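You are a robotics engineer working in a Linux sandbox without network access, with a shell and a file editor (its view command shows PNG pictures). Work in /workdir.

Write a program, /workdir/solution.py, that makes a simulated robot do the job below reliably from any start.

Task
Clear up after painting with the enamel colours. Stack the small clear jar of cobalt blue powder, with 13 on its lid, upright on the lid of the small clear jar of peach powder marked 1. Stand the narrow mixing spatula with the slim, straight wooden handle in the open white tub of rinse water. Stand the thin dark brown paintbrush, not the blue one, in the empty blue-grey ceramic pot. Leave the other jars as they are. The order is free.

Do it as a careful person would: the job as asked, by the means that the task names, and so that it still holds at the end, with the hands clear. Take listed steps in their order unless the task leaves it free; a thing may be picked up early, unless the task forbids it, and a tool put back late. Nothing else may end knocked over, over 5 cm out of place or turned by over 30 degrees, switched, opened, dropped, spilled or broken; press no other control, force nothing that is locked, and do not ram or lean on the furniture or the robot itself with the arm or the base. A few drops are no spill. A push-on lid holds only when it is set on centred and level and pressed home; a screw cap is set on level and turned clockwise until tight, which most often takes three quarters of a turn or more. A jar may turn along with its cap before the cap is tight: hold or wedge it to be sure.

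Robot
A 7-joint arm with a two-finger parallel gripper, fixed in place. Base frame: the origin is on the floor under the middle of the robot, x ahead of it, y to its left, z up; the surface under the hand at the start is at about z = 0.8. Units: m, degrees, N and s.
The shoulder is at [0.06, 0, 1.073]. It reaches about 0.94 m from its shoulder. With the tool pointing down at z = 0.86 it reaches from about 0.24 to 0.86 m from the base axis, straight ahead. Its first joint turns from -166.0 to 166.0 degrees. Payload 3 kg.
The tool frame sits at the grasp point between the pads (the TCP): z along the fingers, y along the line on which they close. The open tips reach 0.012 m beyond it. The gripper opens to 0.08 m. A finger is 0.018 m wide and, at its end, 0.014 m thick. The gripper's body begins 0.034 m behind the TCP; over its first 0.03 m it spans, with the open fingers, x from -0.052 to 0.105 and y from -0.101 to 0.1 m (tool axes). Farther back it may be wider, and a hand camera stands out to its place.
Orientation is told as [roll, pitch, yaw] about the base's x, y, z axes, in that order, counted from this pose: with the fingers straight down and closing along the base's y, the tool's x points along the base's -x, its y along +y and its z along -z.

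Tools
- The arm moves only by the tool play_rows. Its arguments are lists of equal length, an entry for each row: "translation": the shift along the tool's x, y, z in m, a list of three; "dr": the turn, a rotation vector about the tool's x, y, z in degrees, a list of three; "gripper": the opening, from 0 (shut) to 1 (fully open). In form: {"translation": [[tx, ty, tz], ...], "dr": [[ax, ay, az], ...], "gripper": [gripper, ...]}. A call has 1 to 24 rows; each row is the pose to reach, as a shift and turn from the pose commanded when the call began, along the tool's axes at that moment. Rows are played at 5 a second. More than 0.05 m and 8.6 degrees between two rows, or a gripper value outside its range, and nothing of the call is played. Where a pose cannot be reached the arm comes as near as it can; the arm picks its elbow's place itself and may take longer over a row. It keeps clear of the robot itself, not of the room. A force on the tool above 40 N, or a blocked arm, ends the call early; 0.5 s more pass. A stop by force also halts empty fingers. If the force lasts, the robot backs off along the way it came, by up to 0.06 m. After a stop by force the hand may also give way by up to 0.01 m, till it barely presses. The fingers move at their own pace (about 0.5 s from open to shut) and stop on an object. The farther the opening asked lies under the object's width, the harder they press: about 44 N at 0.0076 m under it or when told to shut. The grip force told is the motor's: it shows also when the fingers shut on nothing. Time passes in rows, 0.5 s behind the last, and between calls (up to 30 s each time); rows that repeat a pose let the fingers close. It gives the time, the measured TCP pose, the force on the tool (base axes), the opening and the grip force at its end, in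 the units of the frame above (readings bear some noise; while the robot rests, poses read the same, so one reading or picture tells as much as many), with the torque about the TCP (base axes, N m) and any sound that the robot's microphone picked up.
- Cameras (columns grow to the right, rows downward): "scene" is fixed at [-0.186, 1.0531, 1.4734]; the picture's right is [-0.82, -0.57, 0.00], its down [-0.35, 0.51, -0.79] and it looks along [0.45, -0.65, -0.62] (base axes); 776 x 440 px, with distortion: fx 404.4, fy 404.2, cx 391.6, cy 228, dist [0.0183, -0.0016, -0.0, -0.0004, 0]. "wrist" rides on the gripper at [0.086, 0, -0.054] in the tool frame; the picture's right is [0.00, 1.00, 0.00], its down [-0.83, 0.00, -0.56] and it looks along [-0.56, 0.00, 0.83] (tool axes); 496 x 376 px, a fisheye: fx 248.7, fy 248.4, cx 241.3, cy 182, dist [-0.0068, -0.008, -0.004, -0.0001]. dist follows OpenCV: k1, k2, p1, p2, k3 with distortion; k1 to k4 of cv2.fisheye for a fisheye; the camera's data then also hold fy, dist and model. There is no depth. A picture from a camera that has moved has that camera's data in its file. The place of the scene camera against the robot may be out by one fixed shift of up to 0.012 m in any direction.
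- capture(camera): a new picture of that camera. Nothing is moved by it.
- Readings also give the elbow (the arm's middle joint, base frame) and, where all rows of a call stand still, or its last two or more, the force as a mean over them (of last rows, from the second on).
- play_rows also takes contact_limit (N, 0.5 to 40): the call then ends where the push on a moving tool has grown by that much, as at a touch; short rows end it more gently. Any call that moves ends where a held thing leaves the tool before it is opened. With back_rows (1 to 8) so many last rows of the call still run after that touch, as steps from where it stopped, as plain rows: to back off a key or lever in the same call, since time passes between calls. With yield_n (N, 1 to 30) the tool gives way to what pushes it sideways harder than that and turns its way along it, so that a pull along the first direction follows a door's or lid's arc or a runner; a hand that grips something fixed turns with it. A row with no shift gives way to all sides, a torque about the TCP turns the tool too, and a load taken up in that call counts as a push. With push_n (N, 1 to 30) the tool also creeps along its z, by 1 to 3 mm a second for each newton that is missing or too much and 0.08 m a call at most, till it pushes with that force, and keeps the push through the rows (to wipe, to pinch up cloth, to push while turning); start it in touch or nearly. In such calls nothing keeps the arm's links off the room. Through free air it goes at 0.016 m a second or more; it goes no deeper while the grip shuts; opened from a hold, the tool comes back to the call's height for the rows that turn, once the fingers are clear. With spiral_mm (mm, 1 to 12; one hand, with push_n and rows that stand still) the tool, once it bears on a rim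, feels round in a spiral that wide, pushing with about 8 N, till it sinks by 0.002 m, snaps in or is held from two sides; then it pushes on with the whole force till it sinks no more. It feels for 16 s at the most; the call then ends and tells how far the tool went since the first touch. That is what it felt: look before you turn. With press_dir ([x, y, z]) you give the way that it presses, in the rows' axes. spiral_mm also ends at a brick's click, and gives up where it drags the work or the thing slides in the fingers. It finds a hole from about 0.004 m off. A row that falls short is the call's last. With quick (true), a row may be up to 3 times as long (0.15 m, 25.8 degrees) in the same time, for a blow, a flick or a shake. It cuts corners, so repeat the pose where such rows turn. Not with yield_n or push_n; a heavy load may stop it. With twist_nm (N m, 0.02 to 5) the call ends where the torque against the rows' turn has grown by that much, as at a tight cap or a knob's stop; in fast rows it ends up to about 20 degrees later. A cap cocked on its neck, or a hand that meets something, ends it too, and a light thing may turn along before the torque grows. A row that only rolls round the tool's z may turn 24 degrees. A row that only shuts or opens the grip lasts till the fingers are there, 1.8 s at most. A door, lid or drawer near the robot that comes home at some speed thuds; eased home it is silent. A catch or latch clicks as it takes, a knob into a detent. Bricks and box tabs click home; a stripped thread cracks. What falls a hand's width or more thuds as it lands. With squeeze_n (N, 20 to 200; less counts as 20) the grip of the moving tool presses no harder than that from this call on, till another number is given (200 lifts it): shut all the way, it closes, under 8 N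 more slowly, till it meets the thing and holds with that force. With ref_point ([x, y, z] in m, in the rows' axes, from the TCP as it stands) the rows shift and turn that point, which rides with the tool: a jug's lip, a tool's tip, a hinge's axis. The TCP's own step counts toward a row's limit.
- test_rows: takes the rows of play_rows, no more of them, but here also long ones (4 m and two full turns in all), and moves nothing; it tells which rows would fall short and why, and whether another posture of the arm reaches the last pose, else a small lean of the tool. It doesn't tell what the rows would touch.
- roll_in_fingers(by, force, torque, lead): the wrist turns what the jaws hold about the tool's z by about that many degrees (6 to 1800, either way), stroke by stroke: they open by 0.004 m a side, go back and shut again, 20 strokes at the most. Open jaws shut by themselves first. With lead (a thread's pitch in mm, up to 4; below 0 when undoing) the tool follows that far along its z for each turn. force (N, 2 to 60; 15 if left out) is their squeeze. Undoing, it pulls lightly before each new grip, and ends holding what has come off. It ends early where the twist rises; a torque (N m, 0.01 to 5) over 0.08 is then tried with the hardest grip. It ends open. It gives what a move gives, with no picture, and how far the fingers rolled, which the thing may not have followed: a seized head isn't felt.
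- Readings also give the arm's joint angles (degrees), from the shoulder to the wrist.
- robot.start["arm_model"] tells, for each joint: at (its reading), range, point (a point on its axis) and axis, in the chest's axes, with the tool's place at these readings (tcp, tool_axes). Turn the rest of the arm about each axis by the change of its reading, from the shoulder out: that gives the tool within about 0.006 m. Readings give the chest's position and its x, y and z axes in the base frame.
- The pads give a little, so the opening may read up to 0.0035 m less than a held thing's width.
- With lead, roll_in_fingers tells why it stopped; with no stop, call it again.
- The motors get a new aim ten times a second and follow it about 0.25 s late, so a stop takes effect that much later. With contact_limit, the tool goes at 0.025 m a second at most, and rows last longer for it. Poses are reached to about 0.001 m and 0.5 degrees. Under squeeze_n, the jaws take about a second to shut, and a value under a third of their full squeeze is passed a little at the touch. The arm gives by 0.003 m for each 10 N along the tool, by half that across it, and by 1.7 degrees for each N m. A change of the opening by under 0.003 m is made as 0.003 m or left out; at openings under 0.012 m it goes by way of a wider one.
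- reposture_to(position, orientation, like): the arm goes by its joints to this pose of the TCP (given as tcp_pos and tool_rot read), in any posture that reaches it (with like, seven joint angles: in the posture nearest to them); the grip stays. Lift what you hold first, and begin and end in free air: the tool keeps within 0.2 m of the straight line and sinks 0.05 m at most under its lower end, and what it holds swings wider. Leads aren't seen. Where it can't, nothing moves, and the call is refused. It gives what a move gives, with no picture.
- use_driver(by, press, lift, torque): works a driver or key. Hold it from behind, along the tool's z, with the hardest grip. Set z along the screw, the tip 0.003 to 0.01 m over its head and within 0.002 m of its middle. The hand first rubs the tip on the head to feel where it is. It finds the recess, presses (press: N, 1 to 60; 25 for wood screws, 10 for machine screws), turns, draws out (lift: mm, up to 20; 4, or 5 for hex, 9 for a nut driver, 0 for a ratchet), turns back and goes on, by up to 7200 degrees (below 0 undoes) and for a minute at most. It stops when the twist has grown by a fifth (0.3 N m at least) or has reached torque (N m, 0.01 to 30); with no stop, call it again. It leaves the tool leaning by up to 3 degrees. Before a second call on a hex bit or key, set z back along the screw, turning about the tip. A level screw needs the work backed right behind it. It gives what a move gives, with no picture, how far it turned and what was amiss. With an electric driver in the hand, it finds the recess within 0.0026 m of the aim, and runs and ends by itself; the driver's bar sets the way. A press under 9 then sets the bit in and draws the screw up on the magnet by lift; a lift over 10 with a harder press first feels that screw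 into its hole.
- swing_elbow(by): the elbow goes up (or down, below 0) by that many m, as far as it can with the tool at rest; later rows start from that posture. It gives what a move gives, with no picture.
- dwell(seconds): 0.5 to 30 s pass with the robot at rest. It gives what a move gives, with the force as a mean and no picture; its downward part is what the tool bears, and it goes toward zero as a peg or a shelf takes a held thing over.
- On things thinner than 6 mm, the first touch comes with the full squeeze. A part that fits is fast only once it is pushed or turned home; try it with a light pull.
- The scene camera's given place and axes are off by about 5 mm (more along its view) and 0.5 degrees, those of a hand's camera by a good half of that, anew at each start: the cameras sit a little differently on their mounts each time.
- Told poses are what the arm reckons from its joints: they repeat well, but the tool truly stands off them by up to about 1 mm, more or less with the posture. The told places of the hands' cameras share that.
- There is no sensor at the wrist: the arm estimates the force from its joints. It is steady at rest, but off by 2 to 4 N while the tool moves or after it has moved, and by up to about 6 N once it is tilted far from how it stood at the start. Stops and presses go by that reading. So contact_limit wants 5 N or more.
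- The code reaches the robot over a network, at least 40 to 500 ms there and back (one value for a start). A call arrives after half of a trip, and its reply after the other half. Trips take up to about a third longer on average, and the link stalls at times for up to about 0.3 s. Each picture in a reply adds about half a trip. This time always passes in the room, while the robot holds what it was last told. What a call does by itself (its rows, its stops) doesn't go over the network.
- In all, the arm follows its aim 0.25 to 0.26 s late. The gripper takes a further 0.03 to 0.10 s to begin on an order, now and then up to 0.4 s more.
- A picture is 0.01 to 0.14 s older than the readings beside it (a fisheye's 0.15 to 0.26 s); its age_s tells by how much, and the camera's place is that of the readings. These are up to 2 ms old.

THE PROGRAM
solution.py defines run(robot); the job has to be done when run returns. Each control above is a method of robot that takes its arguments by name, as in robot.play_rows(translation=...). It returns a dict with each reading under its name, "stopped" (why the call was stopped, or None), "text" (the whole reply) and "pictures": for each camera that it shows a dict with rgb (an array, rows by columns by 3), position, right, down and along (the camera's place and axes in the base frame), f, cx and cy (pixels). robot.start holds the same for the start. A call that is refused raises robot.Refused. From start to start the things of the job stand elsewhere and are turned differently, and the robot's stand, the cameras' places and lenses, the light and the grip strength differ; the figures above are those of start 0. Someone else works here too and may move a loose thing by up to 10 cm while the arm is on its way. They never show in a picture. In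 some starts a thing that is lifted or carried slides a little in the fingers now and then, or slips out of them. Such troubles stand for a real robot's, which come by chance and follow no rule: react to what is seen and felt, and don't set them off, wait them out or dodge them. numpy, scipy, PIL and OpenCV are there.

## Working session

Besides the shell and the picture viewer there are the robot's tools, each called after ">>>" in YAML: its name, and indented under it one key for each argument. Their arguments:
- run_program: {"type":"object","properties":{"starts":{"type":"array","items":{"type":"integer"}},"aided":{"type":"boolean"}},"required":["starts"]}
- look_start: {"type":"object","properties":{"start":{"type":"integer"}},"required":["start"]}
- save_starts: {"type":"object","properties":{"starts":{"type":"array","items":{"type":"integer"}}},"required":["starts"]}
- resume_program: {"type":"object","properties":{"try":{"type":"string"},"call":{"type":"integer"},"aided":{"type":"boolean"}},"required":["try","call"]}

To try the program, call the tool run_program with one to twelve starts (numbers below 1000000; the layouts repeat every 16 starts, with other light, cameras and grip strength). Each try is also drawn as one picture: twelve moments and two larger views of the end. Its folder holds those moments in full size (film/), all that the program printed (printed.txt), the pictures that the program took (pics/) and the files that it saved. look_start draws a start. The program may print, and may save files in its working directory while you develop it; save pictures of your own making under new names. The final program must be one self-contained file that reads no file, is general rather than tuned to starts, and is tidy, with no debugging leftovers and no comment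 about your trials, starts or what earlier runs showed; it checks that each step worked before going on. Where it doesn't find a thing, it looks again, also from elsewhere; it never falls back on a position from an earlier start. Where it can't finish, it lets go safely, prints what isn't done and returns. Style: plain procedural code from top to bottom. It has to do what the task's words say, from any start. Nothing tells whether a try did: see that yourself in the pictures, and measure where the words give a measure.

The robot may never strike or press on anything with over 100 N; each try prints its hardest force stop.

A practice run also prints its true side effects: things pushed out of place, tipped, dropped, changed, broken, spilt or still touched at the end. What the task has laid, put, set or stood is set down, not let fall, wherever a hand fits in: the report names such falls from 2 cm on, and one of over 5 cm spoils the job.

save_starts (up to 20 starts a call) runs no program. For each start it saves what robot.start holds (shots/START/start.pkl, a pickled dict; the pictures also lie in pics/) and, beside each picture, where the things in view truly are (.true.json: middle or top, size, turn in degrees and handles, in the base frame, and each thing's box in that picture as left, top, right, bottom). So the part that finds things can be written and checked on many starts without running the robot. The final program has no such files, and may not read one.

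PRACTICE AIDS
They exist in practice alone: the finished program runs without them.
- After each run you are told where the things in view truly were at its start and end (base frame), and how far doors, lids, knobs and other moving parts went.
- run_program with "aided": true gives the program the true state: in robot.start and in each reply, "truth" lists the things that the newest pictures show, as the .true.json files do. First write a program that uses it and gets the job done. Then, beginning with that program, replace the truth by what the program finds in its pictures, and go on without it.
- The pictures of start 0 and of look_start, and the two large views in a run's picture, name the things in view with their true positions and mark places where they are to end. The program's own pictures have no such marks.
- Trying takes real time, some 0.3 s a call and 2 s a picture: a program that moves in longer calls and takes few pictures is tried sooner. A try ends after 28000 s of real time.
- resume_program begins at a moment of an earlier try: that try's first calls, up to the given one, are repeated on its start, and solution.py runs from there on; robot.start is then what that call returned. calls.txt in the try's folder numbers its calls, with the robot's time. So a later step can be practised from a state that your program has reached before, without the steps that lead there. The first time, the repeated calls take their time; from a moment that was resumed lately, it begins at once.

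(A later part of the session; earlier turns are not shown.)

```bash
cd /workdir && wc -l dev/main.py && sed -n 1,330p dev/main.py
```

```text
876 dev/main.py
"""Clears up after painting: the spatula into the rinse tub, jar 13 onto jar 1, the fine brush into its pot.

Everything is found with the wrist camera. Its fisheye pictures are resampled onto level planes at the heights of the
things, where these show in their true size. A pose of the hand is [x, y, z, yaw, tilt]. The place of a holder is the
middle of its rim, that of a jar the middle of its lid, that of a stick (spatula or brush) its middle followed by the
end that is to go down. Lengths are in metres and angles in degrees.
"""
import itertools
from types import SimpleNamespace

import cv2
import numpy as np
from scipy import ndimage, optimize, signal
from scipy.spatial.transform import Rotation

# The robot and the table.
UP = np.array([0.0, 0.0, 1.0])
TOOL_DOWN = np.diag([-1.0, 1.0, -1.0])
SHOULDER = np.array([0.06, 0.0, 1.073])
TABLE = 0.8
CRUISE = 0.94
HIGH = 1.05
OPEN = 0.08
FINGER = 0.014
CAMERA_AT = np.array([0.086, 0.0, -0.0543])
CAMERA_AXES = np.array([[0, 1, 0], [-0.8268, 0, -0.5625], [-0.5625, 0, 0.8268]]).T
HAND_BOXES = [((-0.010, 0.010), (-0.045, 0.045), (-0.034, -0.010)),
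              ((-0.020, 0.020), (-0.101, 0.101), (-0.050, -0.034)),
              ((-0.026, 0.026), (-0.103, 0.103), (-0.080, -0.050)),
              ((-0.031, 0.031), (-0.103, 0.103), (-0.125, -0.080)),
              ((-0.052, -0.028), (-0.018, 0.018), (-0.080, -0.042)),
              ((0.074, 0.110), (-0.014, 0.014), (-0.083, -0.047))]
HAND = np.vstack([list(itertools.product(*[np.linspace(low, high, int((high - low) / 0.015) + 2) for low, high in box]))
                  for box in HAND_BOXES])

# The things. Colours are logarithms: RED is red less green, WARM is red less blue, a tint is (RED, WARM).
LIGHT, RED, WARM, WOOD = range(4)
WOOD_TINT = (0.28, 0.6)
TUB = SimpleNamespace(name='rinse water tub', sort='holder', radius=0.034, lip=0.033, top=0.888, floor=0.802,
                      tint=(0.0, 0.0))
POT = SimpleNamespace(name='brush pot', sort='holder', radius=0.030, lip=0.027, top=0.885, floor=0.805,
                      tint=(-0.115, -0.17))

JAR_RADIUS = 0.019
JAR_LIP = 0.016
JAR_HEIGHT = 0.02
POWDER = 0.012
COBALT = SimpleNamespace(name='cobalt blue powder jar', sort='jar', number='13', rivals=('11', '12'),
                         tint=(-0.12, -0.52), label=(-0.0011, 0.0009))
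PEACH = SimpleNamespace(name='peach powder jar', sort='jar', number='1', rivals=('2', '3', '7'),
                        tint=(0.23, 0.49), label=(0.0027, 0.0022))
DIGITS = {'1': [(-1.4, 1.0), (0.5, 1.9), (0.5, -1.9)],
          '2': [(-1.3, 1.3), (-0.5, 2.0), (0.8, 2.0), (1.3, 1.0), (-1.3, -2.0), (1.4, -2.0)],
          '3': [(-1.3, 1.5), (0, 2.1), (1.3, 1.3), (0, 0.1), (1.5, -1.0), (0, -2.1), (-1.4, -1.4)],
          '7': [(-1.4, 2.0), (1.4, 2.0), (-0.4, -2.0)]}

# A stick is measured from its joint, where the handle meets the metal, towards the end that goes down. Each of its
# parts is (feature, contrast, place along the stick, places (along, across) that it stands out against). Its mark
# weighs the features into one that shows the handle, and its grips are measured back from the lower end.
SPATULA = SimpleNamespace(
    name='mixing spatula', sort='stick', holder=TUB, length=0.135, width=0.010, height=0.806, tip=0.072,
    handle=(-0.063, 0.0), mark=(0, 0, 1, 0), grips=(0.108, 0.116, 0.101, 0.124),
    parts=[(WOOD, 0.45, along, [(along, 0.009), (along, -0.009)]) for along in (-0.052, -0.038, -0.024, -0.010)]
    + [(WARM, 0.4, along, [(along, 0.009), (along, -0.009)]) for along in (-0.052, -0.010)]
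    + [(WARM, 0.4, -0.010, [(0.012, 0)]), (WARM, 0.4, -0.052, [(-0.075, 0)])])
BRUSH = SimpleNamespace(
    name='fine brush', sort='stick', holder=POT, length=0.182, width=0.006, height=0.803, tip=0.142,
    handle=(0.0, 0.1), mark=(-0.25, 1.5, 0, 0), grips=(0.126, 0.136, 0.116, 0.146, 0.106),
    parts=[(LIGHT, -0.25, along, [(along, 0.006), (along, -0.006)]) for along in (0.04, 0.07, 0.1)]
    + [(RED, 0.07, along, [(along, 0.007), (along, -0.007)]) for along in (0.012, 0.045, 0.08)]
    + [(LIGHT, 0.45, -0.012, [(0.03, 0)]), (RED, 0.08, 0.012, [(-0.012, 0)]),
       (WARM, 0.1, -0.034, [(-0.034, 0.006), (-0.034, -0.006), (-0.012, 0)])])

VIEW_DISTANCE = {'holder': 0.2, 'jar': 0.14, 'stick': 0.24}
AGREEMENT = {'holder': 0.006, 'jar': 0.003, 'stick': 0.015}


# ---------------------------------------------------------------- geometry

def heading(angle):
    return np.array([np.cos(np.radians(angle)), np.sin(np.radians(angle)), 0.0])


def bearing(vector):
    return np.degrees(np.arctan2(vector[1], vector[0]))


def azimuth(point):
    return bearing(point[:3] - SHOULDER)


def apart(one, other):
    """The level distance between two points, places or poses."""
    return np.linalg.norm(one[:2] - other[:2])


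def at_height(point, z):
    return np.r_[point[:2], z, point[3:]]


def axes_of(yaw, tilt):
    return Rotation.from_euler('ZY', [yaw, tilt], degrees=True).as_matrix() @ TOOL_DOWN


def make_pose(point, yaw, tilt):
    """A pose with its yaw wrapped into the range of the wrist."""
    ahead = azimuth(point)
    return np.r_[point, ahead + (yaw - ahead + 135) % 360 - 135, tilt]


def reachable(pose):
    along = axes_of(*pose[3:])[:, 2]
    flange = pose[:3] - 0.207 * along - SHOULDER
    return np.hypot(flange @ along, np.linalg.norm(np.cross(flange, along)) - 0.088) < 0.70


def within_reach(pose):
    while not reachable(pose):
        pose = pose - np.r_[0.01 * heading(azimuth(pose)), 0, 0]
    return pose


def clearance(job, pose):
    """The room between the hand and the things that stand tall."""
    points = pose[:3] + HAND @ axes_of(*pose[3:]).T
    room = 0.05
    for top, radius in job.tall.values():
        beside = np.linalg.norm(points[:, :2] - top[:2], axis=1) - radius
        room = min(room, np.maximum(beside, points[:, 2] - top[2]).min())
    return room


def clearance_on_way(job, pose):
    return min(clearance(job, step) for step in np.linspace(job.pose, pose, 20))


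# ---------------------------------------------------------------- pictures

def pixels_of(picture, rays):
    spread = np.hypot(rays[..., 0], rays[..., 1]) + 1e-9
    angle = np.arctan2(spread, rays[..., 2])
    scale = angle * np.polyval([*picture['dist'][::-1], 1], angle ** 2) / spread
    pixels = rays[..., :2] * scale[..., None] * [picture['f'], picture['fy']] + [picture['cx'], picture['cy']]
    return pixels.astype(np.float32)


def camera_mount(shots):
    """Finds how the camera really sits on the hand, from the outlines of the finger pads in its pictures."""
    grey = np.log(np.median([shot['rgb'].mean(2) for shot in shots], 0) + 8).astype(np.float32)
    grey = cv2.GaussianBlur(grey, (0, 0), 0.8)
    outline, outward = [], []
    for side, share in itertools.product((-1, 1), np.linspace(0.2, 0.8, 8)):
        corner = np.array([0.0075, side * (shots[0]['gap'] / 2 + 0.0103), 0.0109])
        outline += [corner - [0, side * share * 0.0065, 0], corner - [0, 0, share * 0.018]]
        outward += [(0, 0, 0.0006), (0, side * 0.0006, 0)]
    probes = np.array([np.add(outline, outward), np.subtract(outline, outward)])

    def mount(change):
        return CAMERA_AT + change[:3] / 1000, CAMERA_AXES @ Rotation.from_rotvec(UP * change[3] / 100).as_matrix()

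    def misfit(change, cap):
        at, axes = mount(change)
        outside, inside = cv2.remap(grey, pixels_of(shots[0], (probes - at) @ axes), None, cv2.INTER_LINEAR)
        return -np.minimum(outside - inside, cap).mean()

    shifts = itertools.product(np.arange(-7, 7.1, 0.7), repeat=3)
    coarse = min((np.r_[shift, 0] for shift in shifts), key=lambda change: misfit(change, 0.5))
    simplex = coarse + np.vstack([np.zeros(4), 0.4 * np.eye(4)])
    return mount(optimize.minimize(misfit, coarse, (np.inf,), 'Nelder-Mead', options={'initial_simplex': simplex}).x)


def colour_cast(shots):
    """The tint of the light, taken from the brighter half of what is seen, most of which is grey table."""
    colours = np.log(np.vstack([shot['rgb'][20:230:4, 60:440:4].reshape(-1, 3) for shot in shots]) + 8.0)
    light = colours.mean(1)
    return np.median((colours - light[:, None])[light > np.median(light)], 0)


def view_of(job, shot):
    at, axes = job.mount
    return dict(shot, at=shot['tool_at'] + shot['tool_axes'] @ at, axes=shot['tool_axes'] @ axes,
                log=(np.log(shot['rgb'] + 8.0) - job.cast).astype(np.float32))


def patch(centre, yaw, half_length, half_width, step):
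    """A level grid of points; its columns run along the yaw."""
    along = np.arange(-round(half_length / step), round(half_length / step) + 1) * step
    across = np.arange(-round(half_width / step), round(half_width / step) + 1) * step
    return centre[:3] + along[None, :, None] * heading(yaw) + across[:, None, None] * heading(yaw + 90)


def colours_at(view, points):
    """The colours of a grid of points; NaN where they are out of the picture or behind the hand."""
    rays = (points - view['at']) @ view['axes']
    colours = cv2.remap(view['log'], pixels_of(view, rays), None, cv2.INTER_LINEAR, borderValue=(np.nan,) * 3)
    side, down, ahead = np.moveaxis(rays, -1, 0)
    behind_hand = (down > 0.6 * ahead) | ((down > 0.25 * ahead) & (np.abs(side) > 4 * view['gap'] * ahead))
    colours[behind_hand | (np.hypot(side, down) > 1.5 * ahead)] = np.nan
    return colours


def likeness(colours, tint):
    red, green, blue = cv2.split(colours)
    return np.exp(-((red - green - tint[0]) / 0.06) ** 2 - ((red - blue - tint[1]) / 0.13) ** 2)


def features(colours):
    red, green, blue = cv2.split(colours)
    return cv2.merge([(red + green + blue) / 3, red - green, red - blue, likeness(colours, WOOD_TINT) ** 0.4])


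def summits(scores, centre, step, count):
    """The highest points of a square map, as (score, point), each well away from the others."""
    scores = scores.copy()
    found = []
    for _ in range(count):
        _, score, _, spot = cv2.minMaxLoc(scores)
        found.append((score, centre[:3] + step * np.r_[np.subtract(spot, (len(scores) - 1) / 2), 0]))
        cv2.circle(scores, spot, round(0.03 / step), -1, cv2.FILLED)
    return found


def blend(maps):
    """The mean of several (scores, share seen) maps of one area."""
    scores, seen = np.sum(maps, 0)
    return scores / (seen + 0.5)


# ---------------------------------------------------------------- finding holders and jars

def ring_map(view, centre, radius, half, step):
    """For each point round the centre: how well edges follow a ring about it, and how much of that ring is seen."""
    reach = int(radius / step) + 4
    colours = colours_at(view, patch(centre, 0, half + reach * step, half + reach * step, step))
    across, along = np.gradient(cv2.GaussianBlur(colours, (5, 5), 0.8), axis=(0, 1))
    edges = ((along + 1j * across) ** 2).sum(-1)
    seen = np.isfinite(edges)
    edges = np.where(seen, edges, 0)
    edges /= cv2.blur(np.abs(edges), (3, 3)) + 0.002
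    spokes = step * (np.arange(-reach, reach + 1) + 1j * np.arange(-reach, reach + 1)[:, None])
    ring = np.exp(-((np.abs(spokes) - radius) / (0.001 + step / 2)) ** 2)
    ring /= ring.sum()
    return (signal.fftconvolve(edges, ring * np.exp(-2j * np.angle(spokes)), 'valid').real,
            signal.fftconvolve(seen, ring, 'valid'))


def spot_holder(kind, views):
    centre = at_height(SHOULDER, kind.top)
    scores = blend([ring_map(view, centre, kind.lip, 0.95, 0.002) for view in views])
    return [point for score, point in summits(scores, centre, 0.002, 3) if score > 0.4]


def find_holder(kind, view, guess):
    centre = at_height(guess, kind.top)
    for score, top in summits(ring_map(view, centre, kind.lip, 0.13, 0.001)[0], centre, 0.001, 2):
        if score > 0.6:
            wall = [[top + radius * heading(side) for side in range(0, 360, 10)] for radius in kind.lip + np.r_[-0.002, 0]]
            tint = np.nanmedian(features(colours_at(view, np.array(wall)))[..., RED:WOOD], (0, 1))
            if np.linalg.norm(tint - kind.tint) < 0.12:
                return top
    return None


def powder_map(kind, view, centre, half):
    """For each point round the centre: how much of the jar's colour lies about it, and whether it is seen."""
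    powder = likeness(colours_at(view, patch(centre, 0, half, half, 0.002)), kind.tint)
    return ndimage.gaussian_filter(np.nan_to_num(powder), 4), np.isfinite(powder)


def spot_jar(kind, views):
    centre = at_height(SHOULDER, TABLE + JAR_HEIGHT)
    rings = blend([ring_map(view, centre, JAR_LIP, 0.95, 0.002) for view in views])
    powder = blend([powder_map(kind, view, at_height(centre, TABLE + POWDER), 0.95) for view in views])
    scores = np.tanh(powder / 0.25) * ndimage.maximum_filter(rings, 7) ** 2
    return [point for score, point in summits(scores, centre, 0.002, 4) if score > 0.01]


def label_picture(number):
    """A white label with a number and some of the lid round it, at 0.4 mm to the pixel."""
    canvas = np.full((160, 220), 0.35, np.float32)
    canvas[21:139, 19:201] = 1
    for i, digit in enumerate(number):
        stroke = 10 * (np.array(DIGITS[digit]) + [5.9 * (i - (len(number) - 1) / 2), 0]) + [110, 80]
        cv2.polylines(canvas, [stroke.round().astype(np.int32)], False, 0, 14)
    return cv2.resize(cv2.GaussianBlur(canvas, (0, 0), 4), None, fx=0.25, fy=0.25, interpolation=cv2.INTER_AREA)


def read_lid(kind, view, guesses):
    """Fits the jar's label near the guesses. Gives the middle of the lid if the label bears the right number."""
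    label = label_picture(kind.number)
    fits = []
    for guess, yaw in itertools.product(guesses, range(0, 360, 4)):
        chart = np.nan_to_num(np.exp(colours_at(view, patch(guess, yaw, 0.024, 0.021, 0.0004))).min(-1), nan=100)
        chart = np.minimum(chart, np.percentile(np.where(chart < 240, chart, 0), 94))
        match = (cv2.matchTemplate(chart, label, cv2.TM_CCOEFF_NORMED)
                 + cv2.matchTemplate(chart[10:-10, 10:-10], label[10:-10, 10:-10], cv2.TM_CCOEFF_NORMED)) / 2
        _, score, _, (column, row) = cv2.minMaxLoc(match)
        offset = 0.0004 * ([column, row] - (np.array(match.shape[::-1]) - 1) / 2) - kind.label
        lid = guess + offset @ [heading(yaw), heading(yaw + 90)]
        fits.append((score, lid, chart[row + 8:row + 32, column + 8:column + 47]))
    score, lid, digits = max(fits, key=lambda fit: fit[0])
    own, *others = [cv2.matchTemplate(digits, label_picture(number)[10:-10, 10:-10], cv2.TM_CCOEFF_NORMED).max()
                    for number in (kind.number, *kind.rivals)]
    global DBG; DBG = (score, own, own - max(others))
    return lid if score > 0.6 and own > max(0.85, *others) else None


def find_jar(kind, view, guess):
    """Finds the jar, be it on the table or on another jar."""
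    centre = at_height(guess, TABLE + POWDER)
    for amount, spot in summits(powder_map(kind, view, centre, 0.13)[0], centre, 0.002, 2):
        if amount > 0.12:
            sight = (view['at'] - spot) / (view['at'] - spot)[2]
            lid = read_lid(kind, view, [at_height(spot + foot * sight, TABLE + foot + JAR_HEIGHT) for foot in (0, JAR_HEIGHT)])
            if lid is not None:
                return lid
    return None


def neighbours(views, lid):
    """Where the jars next to this one stand, as offsets from it."""
    scores = np.mean([ring_map(view, lid, JAR_RADIUS - 0.001, 0.06, 0.001)[0] for view in views], 0)
    return [point - lid for score, point in summits(scores, lid, 0.001, 7) if score > 0.3 and apart(point, lid) > 0.03]


# ---------------------------------------------------------------- finding sticks

def search_stick(kind, view, centre, half):
    """Tries the stick's parts at every place and yaw round the centre. Gives the best score, joint and yaw."""
    step, rim = 0.0015, 70
```

```bash
cd /workdir && sed -n 330,900p dev/main.py | head -c 29000
```

```text
    step, rim = 0.0015, 70
    centre = at_height(centre[:3], kind.height)
    chart = features(colours_at(view, patch(centre, 0, half + rim * step, half + rim * step, step)))
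    size = len(chart)

    def shifted(layer, along, across):
        row, column = rim + round(across / step), rim + round(along / step)
        return layer[row:row + size - 2 * rim, column:column + size - 2 * rim]

    fits = []
    for yaw in range(0, 360, 2):
        turned = cv2.warpAffine(chart, cv2.getRotationMatrix2D(((size - 1) / 2,) * 2, yaw, 1), (size, size))
        layers = cv2.split(cv2.filter2D(turned, -1, np.outer([1, 2, 1], np.ones(11)) / 44))
        shares = np.tanh([np.minimum.reduce([(shifted(layers[feature], along, 0) - shifted(layers[feature], *other)) / contrast
                                             for other in others])
                          for feature, contrast, along, others in kind.parts])
        scores = np.nan_to_num(np.fmin.reduce(shares) + np.nansum(shares, 0) / len(shares)) / 2 - 0.15 * np.isnan(shares).sum(0)
        (score, offset), = summits(scores, np.zeros(3), step, 1)
        fits.append((score, centre + offset[:2] @ [heading(yaw), heading(yaw + 90)], yaw))
    return max(fits, key=lambda fit: fit[0])


def peak(profile):
    """How far the top of a profile lies from its middle, in samples and fractions of one."""
    top = int(np.argmax(profile[1:-1])) + 1
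    before, at, after = profile[top - 1:top + 2]
    return top + np.clip((after - before) / (2 * (2 * at - before - after) + 1e-9), -0.5, 0.5) - (len(profile) - 1) / 2


def strip_of(view, joint, yaw, start, end, half_width):
    middle = joint + (start + end) / 2 * heading(yaw)
    strip = features(colours_at(view, patch(middle, yaw, (end - start) / 2, half_width, 0.0005)))
    return np.ma.masked_invalid(strip).filled(np.nan_to_num(np.nanmedian(strip, (0, 1))))


def align_stick(kind, view, joint, yaw):
    """Refines a stick's line on its handle, and its joint along that line."""
    half = round(kind.width / 0.001)
    bar = np.r_[-np.ones(half), np.ones(2 * half + 1), -np.ones(half)]
    start, end = kind.handle[0] + 0.004, kind.handle[1] - 0.004
    for _ in range(2):
        pieces = np.array_split(strip_of(view, joint, yaw, start, end, kind.width + 0.007) @ kind.mark, 5, axis=1)
        offsets = [0.0005 * peak(np.correlate(piece.mean(1), bar)) for piece in pieces]
        slope, offset = np.polyfit(start + (end - start) * np.linspace(0.1, 0.9, 5), offsets, 1)
        joint, yaw = joint + offset * heading(yaw + 90), yaw + np.degrees(slope)
    line = np.sign(start + end) * strip_of(view, joint, yaw, -0.02, 0.02, 0.001).mean(0) @ kind.mark
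    return joint + 0.0005 * peak(np.correlate(line, np.r_[-np.ones(10), 0, np.ones(10)])) * heading(yaw), yaw


def blade_evidence(view, joint, yaw):
    """How clearly the edges of a blade run on from this end of the spatula's handle."""
    light = strip_of(view, joint, yaw, 0.006, 0.068, 0.012)[..., LIGHT]
    edges = cv2.blur(np.abs(np.gradient(light, axis=0)), (21, 1)) + 0.003
    return np.median(np.log(edges[14:35].max(0) / np.r_[edges[:10], edges[-10:]].max(0)))


def stick_place(kind, joint, yaw):
    return np.r_[joint + (kind.tip - kind.length / 2) * heading(yaw), joint + kind.tip * heading(yaw)]


def spot_stick(kind, views):
    fits = []
    for view in views:
        sight = view['axes'][:, 2]
        fits.append(search_stick(kind, view, view['at'] + sight * (TABLE - view['at'][2]) / sight[2] / 2, 0.26))
    return [stick_place(kind, joint, yaw) for score, joint, yaw in sorted(fits, key=lambda fit: -fit[0])
            if score > 0.45]


def find_stick(kind, view, guess):
    score, joint, yaw = search_stick(kind, view, guess, 0.16)
    if score < 0.65:
        return None
    joint, yaw = align_stick(kind, view, joint, yaw)
    if kind is SPATULA:
        other_end = align_stick(kind, view, joint + kind.handle[0] * heading(yaw), yaw + 180)
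        joint, yaw = max((joint, yaw), other_end, key=lambda end: blade_evidence(view, *end))
    return stick_place(kind, joint, yaw)


def free_widths(view, point, yaw, half):
    """The bare table to the right and left of a stick that takes up half to each side of a point."""
    colours = cv2.GaussianBlur(colours_at(view, patch(point, yaw, 0.012, 0.06, 0.001)), (3, 3), 0.6)
    rough = np.nan_to_num(np.hypot(*np.gradient(colours, axis=(0, 1)))).max((1, 2)) > 0.08
    first = int(half / 0.001) + 5
    return np.array([0.001 * (first + np.argmax(np.r_[side[first:], True]) + 1) - half for side in (rough[60::-1], rough[60:])])


def standing_evidence(kind, view, top):
    """For many ways of leaning in the holder: how clearly the stick's handle shows where it passes the rim."""
    ways = np.array([[top + (kind.holder.lip - kind.width / 2) * heading(side), UP + lean * heading(side + swerve)]
                     for side in range(0, 360, 4) for lean in np.arange(0.15, 0.8, 0.15) for swerve in range(-60, 61, 15)])
    line = ways[:, :1] + np.linspace(-0.008, 0.02, 8)[:, None] * ways[:, 1:]
    flank = np.cross(line - view['at'], ways[:, 1:])
    flank *= 1.2 * kind.width / np.linalg.norm(flank, axis=-1, keepdims=True)
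    middle, left, right = [features(colours_at(view, line + side * flank)) @ kind.mark for side in (0, 1, -1)]
    return np.nan_to_num(np.percentile(middle - np.maximum(left, right), 25, axis=1))


SPOT = {'holder': spot_holder, 'jar': spot_jar, 'stick': spot_stick}
FIND = {'holder': find_holder, 'jar': find_jar, 'stick': find_stick}


# ---------------------------------------------------------------- moving

def take_reading(job, reply, commanded=None):
    """Notes what the robot reads, and the pose that the next rows count from."""
    job.point = np.array(reply['tcp_pos'])
    job.axes = Rotation.from_euler('xyz', reply['tool_rot'], degrees=True).as_matrix() @ TOOL_DOWN
    job.gap = reply['finger_gap']
    if commanded is None:
        yaw = job.pose[3] + (bearing(job.axes[:, 1]) - 90 - job.pose[3] + 180) % 360 - 180
        job.pose = np.r_[job.point, yaw, np.degrees(np.arctan2(job.axes[2, 0], -job.axes[2, 2]))]
        job.pose_axes = job.axes
    else:
        job.pose, job.pose_axes = commanded, axes_of(*commanded[3:])


def move(job, goal, opening=None, pace=0.03, **limits):
    """Goes straight to a point or pose, by pace in each row. Tells whether it got there."""
    job.opening = job.opening if opening is None else opening
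    goal = np.r_[goal, job.pose[len(goal):]]
    way = goal - job.pose
    count = int(max(np.linalg.norm(way[:3]) / pace, np.linalg.norm(way[3:]) / 7)) + 1
    poses = list(np.linspace(job.pose, goal, count + 1)[1:])
    for first in range(0, count, 23):
        rows = poses[first:first + 23]
        rows.append(rows[-1])
        turns = Rotation.from_matrix([job.pose_axes.T @ axes_of(*row[3:]) for row in rows])
        reply = job.robot.play_rows(translation=((rows - job.pose)[:, :3] @ job.pose_axes).tolist(),
                                    dr=turns.as_rotvec(degrees=True).tolist(),
                                    gripper=[float(job.opening / OPEN)] * len(rows), **limits)
        if reply['stopped'] or 'out of reach' in reply['text']:
            take_reading(job, reply)
            return False
        take_reading(job, reply, rows[-1])
    return True


def shut(job, force):
    move(job, job.pose, 0, squeeze_n=force)
    move(job, job.pose)
    move(job, job.pose)


def rise(job, z):
    if job.pose[2] < min(z, CRUISE) - 0.005:
        move(job, at_height(job.pose, min(z, CRUISE)), pace=0.02)
    if job.pose[2] < z - 0.005:
        move(job, within_reach(at_height(job.pose, z)))


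def travel(job, pose):
    """Goes to a pose in free air: straight if it is near and the way is clear, else over the top of everything."""
    near = apart(pose, job.pose) < 0.15 and abs(pose[3] - job.pose[3]) < 100
    if near and job.pose[2] > 0.9 and clearance_on_way(job, pose) > 0.02:
        return move(job, pose)
    rise(job, HIGH)
    above = within_reach(at_height(pose, max(pose[2], HIGH)))
    ahead = azimuth(above)
    orientation = Rotation.from_matrix(axes_of(*pose[3:]) @ TOOL_DOWN).as_euler('xyz', degrees=True)
    posture = np.array([ahead, 25, 0, 85, 0, 70, np.clip(ahead - pose[3], -200, 110)])
    try:
        reply = job.robot.reposture_to(position=above[:3].tolist(), orientation=orientation.tolist(), like=posture.tolist())
    except job.robot.Refused:
        return False
    take_reading(job, reply, None if reply['stopped'] else above)
    return not reply['stopped'] and move(job, pose)


# ---------------------------------------------------------------- looking

def snapshot(job):
    picture = job.robot.capture(camera='wrist')['pictures']['wrist']
    return dict(picture, tool_at=job.point, tool_axes=job.axes, gap=job.gap)


def look(job):
    return view_of(job, snapshot(job))


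def look_at(job, target, distance, turn):
    """Takes a view of a point from as nearly above as the arm reaches, turned by so much from straight ahead."""
    yaw = azimuth(target) + turn
    sight = CAMERA_AXES @ [0.35 if job.opening == 0 else 0, 0, 1]
    for tilt in range(20, -41, -5):
        pose = make_pose(target[:3] - axes_of(yaw, tilt) @ (CAMERA_AT + distance * sight), yaw, tilt)
        pose[2] = max(pose[2], 0.91)
        if reachable(pose):
            break
    while clearance(job, within_reach(pose)) < 0.035:
        pose[2] += 0.01
    travel(job, within_reach(pose))
    return look(job)


def survey(job, spread, stands):
    """Takes pictures along an arc over the table, by turns from each stand (radius, height, tilt)."""
    shots = []
    for ahead, (radius, z, tilt) in zip(job.aim + np.arange(-spread, spread + 1, 10), itertools.cycle(stands)):
        if travel(job, make_pose(at_height(SHOULDER + radius * heading(ahead), z), ahead, tilt)):
            shots.append(snapshot(job))
    return shots


def note(job, kind, place):
    job.places[kind.name] = place
    if kind.sort == 'holder':
        job.tall[kind.name] = (place, kind.radius)


def close_in(job, kind, guess):
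    """Looks round a guess from several sides, until two views agree on where the thing is."""
    sightings = []
    for count, turn in enumerate((-30, 30, 0, -60, 60)):
        if count == 2 and not sightings:
            break
        view = look_at(job, guess, VIEW_DISTANCE[kind.sort], turn)
        place = FIND[kind.sort](kind, view, guess)
        if place is None:
            continue
        for earlier, earlier_view in sightings:
            if np.linalg.norm(place - earlier) < AGREEMENT[kind.sort]:
                job.close_views = [earlier_view, view]
                return (place + earlier) / 2
        sightings.append((place, view))
        guess = place
    return None


def guesses_for(job, kind):
    """Where to look for a thing: where it last was, where the survey shows it, then where new surveys do."""
    if kind.name in job.places:
        yield job.places[kind.name]
    for search in ((), (65, [(0.66, 1.05, 0), (0.42, 1.06, 20), (0.56, 1.05, 10)]), (105, [(0.45, 1.15, 20), (0.62, 1.12, 0)])):
        if search:
            job.views = [view_of(job, shot) for shot in survey(job, *search)] or job.views
        tried = []
        for guess in SPOT[kind.sort](kind, job.views):
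            if len(tried) < 4 and 0.25 < apart(guess, SHOULDER) < 0.95 and all(apart(guess, other) > 0.03 for other in tried):
                tried.append(guess)
                yield guess


def locate(job, kind):
    for guess in guesses_for(job, kind):
        place = close_in(job, kind, guess)
        if place is not None:
            note(job, kind, place)
            return place
    print(f'The {kind.name} was not found.')
    return None


def look_again(job, kind):
    """Looks for a thing from where the hand is. Tells whether it is still where it was."""
    before = job.places[kind.name]
    place = FIND[kind.sort](kind, look(job), before)
    if place is None:
        return False
    still = np.linalg.norm(place - before) < 1.5 * AGREEMENT[kind.sort]
    if kind.sort == 'stick' or not still:
        note(job, kind, place)
    return still


# ---------------------------------------------------------------- standing a stick in its holder

def plan_stick_grip(job, kind, view):
    """Chooses a grip with room for the hand and the fingers. Gives its pose and the opening to go down with."""
    middle, tip = job.places[kind.name].reshape(2, 3)
    yaw = bearing(tip - middle)
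    grips = np.roll(kind.grips, -job.blocked[kind.name])
    plans = []
    for (rank, grip), skew, tilt in itertools.product(enumerate(grips), range(-40, 41, 8), (15, 25)):
        point = tip - grip * heading(yaw)
        hand_yaw = yaw + 180 + skew
        half = kind.width / 2 + 0.011 * np.tan(np.radians(abs(skew)))
        free = free_widths(view, point, hand_yaw, half)
        right, left = np.where(free < FINGER - 0.002, 0.003, np.clip((free - FINGER - 0.001) / 2.5, 0.0012, 0.005))
        pose = make_pose(at_height(point + (left - right) / 2 * heading(hand_yaw + 90), TABLE + 0.015), hand_yaw, tilt)
        cost = (0.2 * rank + abs(skew) / 8 + 1.5 * (tilt > 15) + 200 * np.maximum(FINGER + 0.007 - free, 0).sum()
                + 1000 * max(0.010 - clearance(job, pose), 0) + 100 * (not reachable(at_height(pose, TABLE + 0.065))))
        plans.append((cost, pose, 2 * half + left + right))
    return min(plans, key=lambda plan: plan[0])[1:]


def holds_stick(job, kind):
    return 0.002 < job.gap < kind.width + 0.003


def take_stick(job, kind):
    """Takes the stick near its upper end. Gives its lower end in the tool's axes, or None if it is not held."""
    pose, _ = plan_stick_grip(job, kind, job.close_views[-1])
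    if not (travel(job, within_reach(at_height(pose, CRUISE))) and look_again(job, kind)):
        return None
    above = look(job)
    pose, _ = plan_stick_grip(job, kind, above)
    move(job, within_reach(at_height(pose, CRUISE)), 0.05)
    if not (move(job, pose[:3] + 0.04 * UP, pace=0.005, contact_limit=10) and look_again(job, kind)):
        return None
    pose, opening = plan_stick_grip(job, kind, above)
    if clearance_on_way(job, at_height(pose, job.pose[2])) < 0.003:
        return None
    move(job, at_height(pose, job.pose[2]), opening, pace=0.01)
    if move(job, pose[:3] + 0.01 * UP, pace=0.005, contact_limit=8):
        move(job, pose[:3] - 0.003 * UP, pace=0.0015, contact_limit=6)
    if job.pose[2] > pose[2] + 0.0025:
        job.blocked[kind.name] += 1
        if job.blocked[kind.name] < 4 or job.pose[2] > pose[2] + 0.03:
            return None
    move(job, job.pose[:3] + 0.0005 * UP)
    shut(job, 200)
    if not holds_stick(job, kind):
        move(job, job.pose, opening)
        return None
    job.origin = job.pose
    tip = job.places[kind.name][3:]
    held = job.pose_axes.T @ (at_height(job.pose[:3] - apart(tip, pose) * heading(job.pose[3]), tip[2]) - job.pose[:3])
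    move(job, job.pose[:3] + 0.025 * UP, pace=0.008)
    move(job, within_reach(at_height(job.pose, CRUISE)), pace=0.02)
    return held if holds_stick(job, kind) else None


def sight_holder(job, kind, yaw):
    """With the stick in hand, makes sure of where its holder stands now."""
    for side in (1, -1):
        top = job.places[kind.holder.name]
        beside = top - 0.04 * heading(yaw) + side * 0.065 * heading(yaw + 90)
        move(job, within_reach(make_pose(at_height(beside, 1.0), yaw, 0)), pace=0.025)
        if not holds_stick(job, kind):
            return False
        if look_again(job, kind.holder):
            return True
    return locate(job, kind.holder) is not None and holds_stick(job, kind)


def insert_stick(job, kind, held, turn, wary):
    """Turns the stick nearly upright and lowers it into its holder. Tells whether its end rests on the bottom."""
    holder = kind.holder
    yaw, tilt = azimuth(job.places[holder.name]) + turn, job.origin[4] - 75
    if not sight_holder(job, kind, yaw):
        return False
    top = job.places[holder.name]

    def end_at(z, back):
        return make_pose(at_height(top, z) - back * heading(yaw) - axes_of(yaw, tilt) @ held, yaw, tilt)

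    over = end_at(holder.top + 0.025, 0.005)
    inside = at_height(end_at(holder.top, 0.008), holder.top + 0.07)
    bottom = end_at(holder.floor, 0.012)
    if move(job, over, pace=0.02) and holds_stick(job, kind) and move(job, inside, pace=0.005, contact_limit=6):
        if not wary or ring_map(look(job), top, holder.lip, 0.008, 0.001)[0].max() > 0.3:
            if move(job, bottom[:3] + 0.012 * UP, pace=0.005, contact_limit=6):
                move(job, bottom[:3] - 0.012 * UP, pace=0.002, contact_limit=6)
            if abs(job.pose[2] - bottom[2]) < 0.018 and holds_stick(job, kind):
                return True
    move(job, at_height(job.pose, over[2] + 0.02), pace=0.01)
    return False


def lay_back(job, opening):
    """Sets what is held down where it was taken from."""
    if job.pose[2] > CRUISE:
        move(job, within_reach(at_height(job.origin, CRUISE + 0.03)), pace=0.02)
    else:
        move(job, at_height(job.origin, job.pose[2]), pace=0.01, contact_limit=8)
    move(job, job.origin[:3] + 0.008 * UP, pace=0.005, contact_limit=8)
    move(job, job.origin[:3] - 0.002 * UP, pace=0.0015, contact_limit=6)
    move(job, job.pose, opening)


def stand_stick(job, kind):
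    """One try at standing a stick in its holder. Tells whether its things were found."""
    if locate(job, kind.holder) is None or locate(job, kind) is None:
        return False
    held = take_stick(job, kind)
    if held is None:
        return True
    for turn, wary in ((60, True), (80, False), (45, False)):
        if insert_stick(job, kind, held, turn, wary):
            move(job, job.pose[:3] + 0.001 * UP)
            move(job, job.pose, 0.04)
            move(job, job.pose[:3] - 0.05 * job.axes[:, 2] + 0.02 * UP, pace=0.02)
            move(job, within_reach(np.r_[at_height(job.pose[:3], HIGH), job.pose[3], -20]))
            top = job.places[kind.holder.name]
            job.tall[kind.name] = (at_height(top, kind.holder.floor + 0.95 * kind.length), 0.45 * kind.length)
            job.places[kind.name] = np.r_[top, top]
            return True
        if not holds_stick(job, kind):
            job.places[kind.name] = np.r_[job.point, job.point] * [1, 1, 0, 1, 1, 0] + np.r_[UP, UP] * kind.height
            return True
    lay_back(job, kind.width + 0.005)
    return True


def stick_stands(job, kind):
    if kind.name not in job.tall:
        return False
    top = job.places[kind.holder.name]
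    views = [look_at(job, top, 0.26, turn) for turn in (-30, 30, 0)]
    if np.median([standing_evidence(kind, view, top) for view in views], 0).max() > 0.25:
        return True
    del job.tall[kind.name]
    return False


# ---------------------------------------------------------------- stacking the jars

def plan_jar_grip(job, lid, base):
    """Chooses the yaw and offset that leave most room for the fingers and the hand, with the base in view."""
    others = np.reshape(neighbours(job.close_views, lid), (-1, 3))
    plans = []
    for yaw, shift in itertools.product(range(0, 360, 2), np.linspace(-0.003, 0.003, 5)):
        pose = make_pose(lid - 0.0045 * UP + shift * heading(yaw), yaw, 0)
        along, across = np.abs((others - shift * heading(yaw)) @ np.transpose([heading(yaw), heading(yaw + 90)])).T
        room = np.hypot(np.maximum(along - 0.009, 0), np.maximum(np.abs(across - 0.031) - FINGER / 2, 0)) - JAR_RADIUS
        cost = (-1000 * room.min(initial=0.008) + 300 * abs(shift) + 1000 * max(0.012 - clearance(job, pose), 0)
                + 0.5 * (heading(yaw) @ (base - lid) > 0) + 0.001 * abs(pose[3] - azimuth(pose) - 45))
        plans.append((cost, pose))
    return min(plans, key=lambda plan: plan[0])[1]


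def holds_jar(job):
    return abs(job.gap - 2 * JAR_RADIUS) < 0.006


def take_jar(job, lid, base):
    """Takes jar 13 and lifts it just over the lids. Gives its foot in the tool's axes, or None if it is not held."""
    pose = plan_jar_grip(job, lid, base)
    pose[3] += (0, 6, -6)[job.blocked[COBALT.name] % 3]
    if not (travel(job, at_height(pose, 0.915)) and move(job, job.pose, 0.06)
            and move(job, pose[:3] + 0.04 * UP, pace=0.005, contact_limit=10) and look_again(job, COBALT)):
        return None
    move(job, job.pose, 0.048)
    if not move(job, pose, pace=0.004, contact_limit=6):
        job.blocked[COBALT.name] += 1
        return None
    shut(job, 25)
    if not holds_jar(job):
        move(job, job.pose, 0.048)
        return None
    job.origin = job.pose
    held = job.pose_axes.T @ (lid - JAR_HEIGHT * UP - job.pose[:3]) * [1, 0, 1]
    move(job, job.pose[:3] + 0.028 * UP, pace=0.006)
    return held if holds_jar(job) else None


def carry_jar(job, pose):
    """Carries the jar to a pose just over the lids, or higher where the hand has to pass something tall."""
    if clearance_on_way(job, pose) < min(0.01, clearance(job, pose) - 0.001):
        move(job, at_height(job.pose, 0.865), pace=0.008)
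        move(job, at_height(pose, 0.865), pace=0.012)
    return move(job, pose, pace=0.005, contact_limit=8) and holds_jar(job)


def sight_base(job):
    """With jar 13 in hand, makes sure of where jar 1 stands now."""
    if look_again(job, PEACH):
        return True
    base = job.places[PEACH.name]
    away = bearing(job.pose[:3] - base)
    poses = [make_pose(at_height(base + 0.07 * heading(yaw), z), yaw, 0)
             for z in (job.pose[2], 0.865) for yaw in away + np.r_[0, 30, -30, 60, -60]]
    return carry_jar(job, max(poses, key=lambda pose: min(clearance(job, pose), 0.012))) and look_again(job, PEACH)


def set_jar_down(job, held):
    """Sets the jar down on jar 1. Tells whether it came to rest at the height of that lid."""
    base = job.places[PEACH.name]
    poses = [make_pose(base - axes_of(yaw, 0) @ held, yaw, 0) for yaw in job.pose[3] + np.arange(-180, 180, 5)]
    pose = max(poses, key=lambda pose: min(clearance(job, pose), 0.02) - 2e-5 * abs(pose[3] - job.pose[3]))
    over = at_height(pose, pose[2] + 0.008)
    if carry_jar(job, over) and not move(job, pose[:3] - 0.008 * UP, pace=0.0015, contact_limit=6):
        return holds_jar(job)
    move(job, at_height(job.pose, over[2] + 0.005), pace=0.005)
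    return False


def stack_jar(job, kind):
    """One try at stacking jar 13 on jar 1. Tells whether both were found."""
    covered = kind.name in job.tall and apart(job.places[kind.name], job.places[PEACH.name]) < JAR_RADIUS
    job.tall.pop(kind.name, None)
    if not covered and locate(job, PEACH) is None:
        return False
    lid = locate(job, kind)
    if lid is None:
        return False
    held = take_jar(job, lid, job.places[PEACH.name])
    if held is None:
        return True
    if sight_base(job) and set_jar_down(job, held):
        move(job, job.pose, 0.044)
        move(job, job.pose[:3] - 0.002 * UP, pace=0.001, contact_limit=6)
        move(job, job.pose, 0.054)
        move(job, job.pose[:3] + 0.03 * UP, pace=0.006)
        job.places[kind.name] = job.places[PEACH.name] + JAR_HEIGHT * UP
        job.tall[kind.name] = (job.places[kind.name], JAR_RADIUS)
    elif holds_jar(job):
        lay_back(job, 0.048)
    return True


def jar_is_stacked(job, kind):
    if kind.name not in job.tall:
        return False
    lid = locate(job, kind)
    return lid is not None and np.linalg.norm(lid - JAR_HEIGHT * UP - job.places[PEACH.name]) < 0.005


# ---------------------------------------------------------------- the job

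def work_at(job, kind, work, is_done):
    """Tries a step until a look shows that it holds."""
    for _ in range(8):
        if is_done(job, kind):
            return True
        found = work(job, kind)
        rise(job, CRUISE)
        move(job, job.pose, OPEN)
        if not found:
            return False
    return is_done(job, kind)


def run(robot):
    job = SimpleNamespace(robot=robot, pose=np.zeros(5), opening=OPEN, places={}, tall={},
                          blocked={kind.name: 0 for kind in (SPATULA, COBALT, BRUSH)})
    take_reading(job, robot.start)

    # The fixed camera is aimed at the work, which tells where to begin the search.
    scene = robot.start['pictures']['scene']
    watched = scene['position'] + scene['along'] * (TABLE - scene['position'][2]) / scene['along'][2]
    job.aim = np.clip(azimuth(watched), -45, 45)
    shots = survey(job, 60, [(0.60, 1.10, 0), (0.47, 1.12, 20)])
    job.mount, job.cast = camera_mount(shots), colour_cast(shots)
    job.views = [view_of(job, shot) for shot in shots]
    locate(job, POT)

    # The brush comes last, as it stands tallest. The second round checks that each step still holds.
    steps = [('stand the spatula in the tub of rinse water', SPATULA, stand_stick, stick_stands),
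             ('stack jar 13 on jar 1', COBALT, stack_jar, jar_is_stacked),
             ('stand the brush in the pot', BRUSH, stand_stick, stick_stands)]
    for _ in range(2):
        left = [words for words, *step in steps if not work_at(job, *step)]
    rise(job, HIGH + 0.05)
    print('Not done: ' + '; '.join(left) + '.' if left else 'All three steps are done and checked.')
```

```bash
cd /workdir && cat dev/mk.sh dev/logwrap.py dev/logwrap2.py dev/summ.py dev/fails.py; cat dev/ev2.py; ls runs | tail -8; df -h /workdir | tail -1
```

```text
cd /workdir; cat dev/main.py dev/logwrap.py dev/logwrap2.py > solution.py; python3 -c "import solution"


# ---------------- development wrapper ----------------
import builtins, pickle, inspect, traceback, time
_T={}; _LOG=[]; _S={}
_KEY=('cobalt blue powder jar','peach powder jar','mixing spatula','rinse water tub','fine brush','brush pot')
def dbg(*a):
    with open('log.txt','a') as f: builtins.print(*a,file=f)
def print(*a):
    builtins.print(*a); dbg('PRINT',*a)
def _where():
    return '/'.join(f'{f.function}:{f.lineno}' for f in reversed(inspect.stack(0)[2:12]) if f.function not in('run','_run','<module>','call','_where','<lambda>','_run_code','_run_module_as_main','move','g','work_at','<listcomp>','look','snapshot'))
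def _note(r,tag):
    s=_S['r']; held=s['finger_gap']<0.042 and s['grasp_force']>10
    for t in r.get('truth') or []:
        n=t['name']
        if n=='jar lid' or 'paper' in n: continue
        R=Rotation.from_euler('xyz',s['tool_rot'],degrees=True).as_matrix()@np.diag([-1,1,-1.]); loc=R.T@(np.array(t['centre'])-s['tcp_pos'])
        if held and n in _KEY[::2] and np.linalg.norm(loc)<0.08:
            dbg('      held',n,np.round(loc*1000,1),'yaw',t.get('yaw'),'tilt',t.get('tilt'),t['foot_top_z'])
        elif n in _T and np.linalg.norm(np.subtract(t['centre'],_T[n]['centre']))>0.0025:
            dbg('      MOVED',n,_T[n]['centre'],_T[n].get('yaw'),'->',t['centre'],t.get('yaw'),t.get('tilt'))
        _T[n]=t
class _Proxy:
    def __init__(s,robot): s._r=robot; s.start=robot.start; s.Refused=robot.Refused; _S['r']=robot.start; _note(robot.start,'start')
    def __getattr__(s,name):
        def call(**kw):
            tag=_where()
            try: r=getattr(s._r,name)(**kw)
            except s.Refused as e: dbg('REFUSED',name,tag,e); raise
            if 'tcp_pos' in r:
                _S['r']=r
                dbg(f"{r['clock']:6.1f} {name[:5]} {tag[-70:]} p{np.round(r['tcp_pos'],4)} r{np.round(r['tool_rot'],0)} g{r['finger_gap']:.4f}/{r['grasp_force']:.0f} f{np.round(r['force'],0)} q{np.round(r['joint angles'],0)}".replace('. ',' ').replace('  ',' '))
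                x=[l for l in r['text'].split('\n') if any(w in l for w in('stopped','reach','sound','heard','short','left'))]
                if r['stopped'] or x: dbg('   !!',r['stopped'],x)
            _note(r,tag)
            if name=='capture':
                dbg(f'   pic {len(_LOG)} {tag[-70:]}')
                _LOG.append(dict(tag=tag,cam=kw['camera'],pic=r['pictures'][kw['camera']],truth=r.get('truth'),known=dict(_T),state={k:v for k,v in _S['r'].items() if k not in('pictures','truth')}))
            return r
        return call
_run=run
def run(robot):
    t0=time.process_time()
    try: _run(_Proxy(robot))
    except Exception: builtins.print(traceback.format_exc()); dbg(traceback.format_exc())
    finally:
        pickle.dump(_LOG,open('log.pkl','wb'))
        for n in _KEY: dbg('END',_T.get(n))
        dbg('cpu',time.process_time()-t0)

def _truth_place(kind):
    t=_T.get(kind.name)
    if t is None: return None
    c=np.array(t['centre'])
    if kind.sort=='stick':
        y=t.get('yaw',0)+(180 if kind is BRUSH else 0); return np.r_[c,c+heading(y)*kind.length/2]
    return at_height(c,t['foot_top_z'][1]+(0.002 if kind.sort=='jar' else 0))
def _wrap_find(f):
    def g(kind,view,guess):
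        p=f(kind,view,guess); t=_truth_place(kind)
        dbg('      FIND',kind.name,None if p is None else np.round(p,4),'err',None if p is None or t is None else np.round((p-t)*1000,1))
        if _LOG: _LOG[-1].setdefault('finds',[]).append((kind.name,guess,p))
        return p
    return g
for _k in FIND: FIND[_k]=_wrap_find(FIND[_k])
def _trace(name):
    f=globals()[name]
    def g(*a,**k):
        r=f(*a,**k); dbg('    >>',name,[x.name for x in a if hasattr(x,'name')],np.round(r,4) if isinstance(r,np.ndarray) else r); return r
    globals()[name]=g
for _n in ('plan_stick_grip','plan_jar_grip','neighbours','take_stick','insert_stick','sight_holder','stick_stands','take_jar','sight_base','set_jar_down','jar_is_stacked','look_again','locate','lay_back'): _trace(_n)
_ss=search_stick
def search_stick(kind,view,centre,half):
    r=_ss(kind,view,centre,half); dbg('      score %.2f'%r[0],np.round(r[1],3),r[2]); return r
_rm=ring_map
def ring_map(view,centre,radius,half,step):
    r=_rm(view,centre,radius,half,step)
    if half<0.2: dbg('      ring %.3f %.2f'%(half,r[0].max()))
    return r
import sys,re,numpy as np
V='-v' in sys.argv
for f in [a for a in sys.argv[1:] if a!='-v']:
    print('==',f); last=None; prev=''; sc=[]; errs={}; ring=[]
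    for l in open(f+'/log.txt'):
        l=l.rstrip()
        m=re.match(r'\s+held (.*?) \[(.*?)\]',l)
        if re.match(r'\s*\d+\.\d (play|repos)',l): prev=l
        at='@'+' '.join(prev.split()[:1])+' '+' '.join(prev.split()[2:3])[-30:]
        if m:
            v=np.array(m.group(2).split(),float)
            if last is None or last[0]!=m.group(1): last=(m.group(1),v); V and print('  ',l.strip()[:75],at)
            elif np.linalg.norm(v-last[1])>3: print('   slide',m.group(1),np.round(v-last[1],1),at); last=(m.group(1),v)
        elif '!!' in l and 'changed by as much' in l: pass
        elif 'MOVED' in l and re.search(r'0\.8(5\d|8[23]|29|3)\]',l): pass
        elif l.strip().startswith('score'): s=float(l.split()[1])
        elif l.strip().startswith('ring 0.008'): ring.append(l.split()[-1])
        elif 'FIND' in l:
            n=l.split('FIND')[1].split()[0]; 
            if n in('mixing','fine'): sc.append(s)
            if l.endswith('None'): print('  ',l.strip(),s if n in('mixing','fine') else '',at)
            else:
                e=np.array(l.split('err')[1].strip(' []').split(),float); errs[n]=max(errs.get(n,0),round(float(np.linalg.norm(e[:2])),1))
        elif '>>' in l and l.endswith(('False','None')) and not any(w in l for w in('stick_stands','jar_is_stacked')): print('  ',l.strip(),at)
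        elif any(w in l for w in ('!!','MOVED','REFUSED','Trace','Error','PRINT')): print('  ',l.strip()[:150],at); last=None
    print('   t',prev.split()[0],l,'scores',sc,'ring',ring,errs)
from ev2 import *
ims=[];lab=[]
for run in sys.argv[1:]:
    L=pickle.load(open(f'{run}/log.pkl','rb')); n=0
    for i,e in enumerate(L):
        for name,guess,p in e.get('finds',[]):
            if p is None and n<4: ims.append(e['pic']['rgb']); lab.append(f'{run[-6:]} {i} {name}'); n+=1
sheet(ims[:12],3,labels=lab)
import sys; sys.path.insert(0,'dev')
import pickle, glob, time, numpy as np
from PIL import Image, ImageDraw
import main
from main import *
KINDS={k.name:k for k in (TUB,POT,COBALT,PEACH,SPATULA,BRUSH)}
def shot_of(e):
    s=e['state']; return dict(e['pic'],tool_at=np.array(s['tcp_pos']),tool_axes=Rotation.from_euler('xyz',s['tool_rot'],degrees=True).as_matrix()@TOOL_DOWN,gap=s['finger_gap'])
def load(run):
    L=pickle.load(open(f'{run}/log.pkl','rb')); n=next(i for i,e in enumerate(L) if 'survey' not in e['tag'])
    shots=[shot_of(e) for e in L[:n]]; job=SimpleNamespace(mount=camera_mount(shots),cast=colour_cast(shots))
    for i,e in enumerate(L): e['i']=i; e['v']=view_of(job,shot_of(e))
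    return L
def truth(e,kind):
    t=e['known'].get(kind.name)
    if t is None: return None
    c=np.array(t['centre'])
    if kind.sort=='stick':
        y=t.get('yaw',0)+(180 if kind is BRUSH else 0); return np.r_[c,c+heading(y)*kind.length/2]
    return at_height(c,t['foot_top_z'][1]+(0.002 if kind.sort=='jar' else 0))
def sheet(ims,cols,out='view/a.png',labels=None):
    ims=[Image.fromarray(np.clip(np.nan_to_num(i),0,255).astype(np.uint8)) for i in ims]
    w=max(i.width for i in ims); h=max(i.height for i in ims); M=Image.new('RGB',(w*cols,h*((len(ims)+cols-1)//cols)))
    for k,i in enumerate(ims):
        if labels: ImageDraw.Draw(i).text((2,2),labels[k],fill=(255,255,0))
        M.paste(i,((k%cols)*w,(k//cols)*h))
    M.save(out)
008_start41
008_start43
008_start44
008_start45
008_start46
009_start47
009_start48
009_start57
/dev/vda        252G  3.7G   78G   5% /
```

```bash
cd /workdir && cp dev/main.py dev/main_v1.py && sed -i '/global DBG/d' dev/main.py && sh dev/mk.sh && grep -c DBG solution.py
```

```text
0
```

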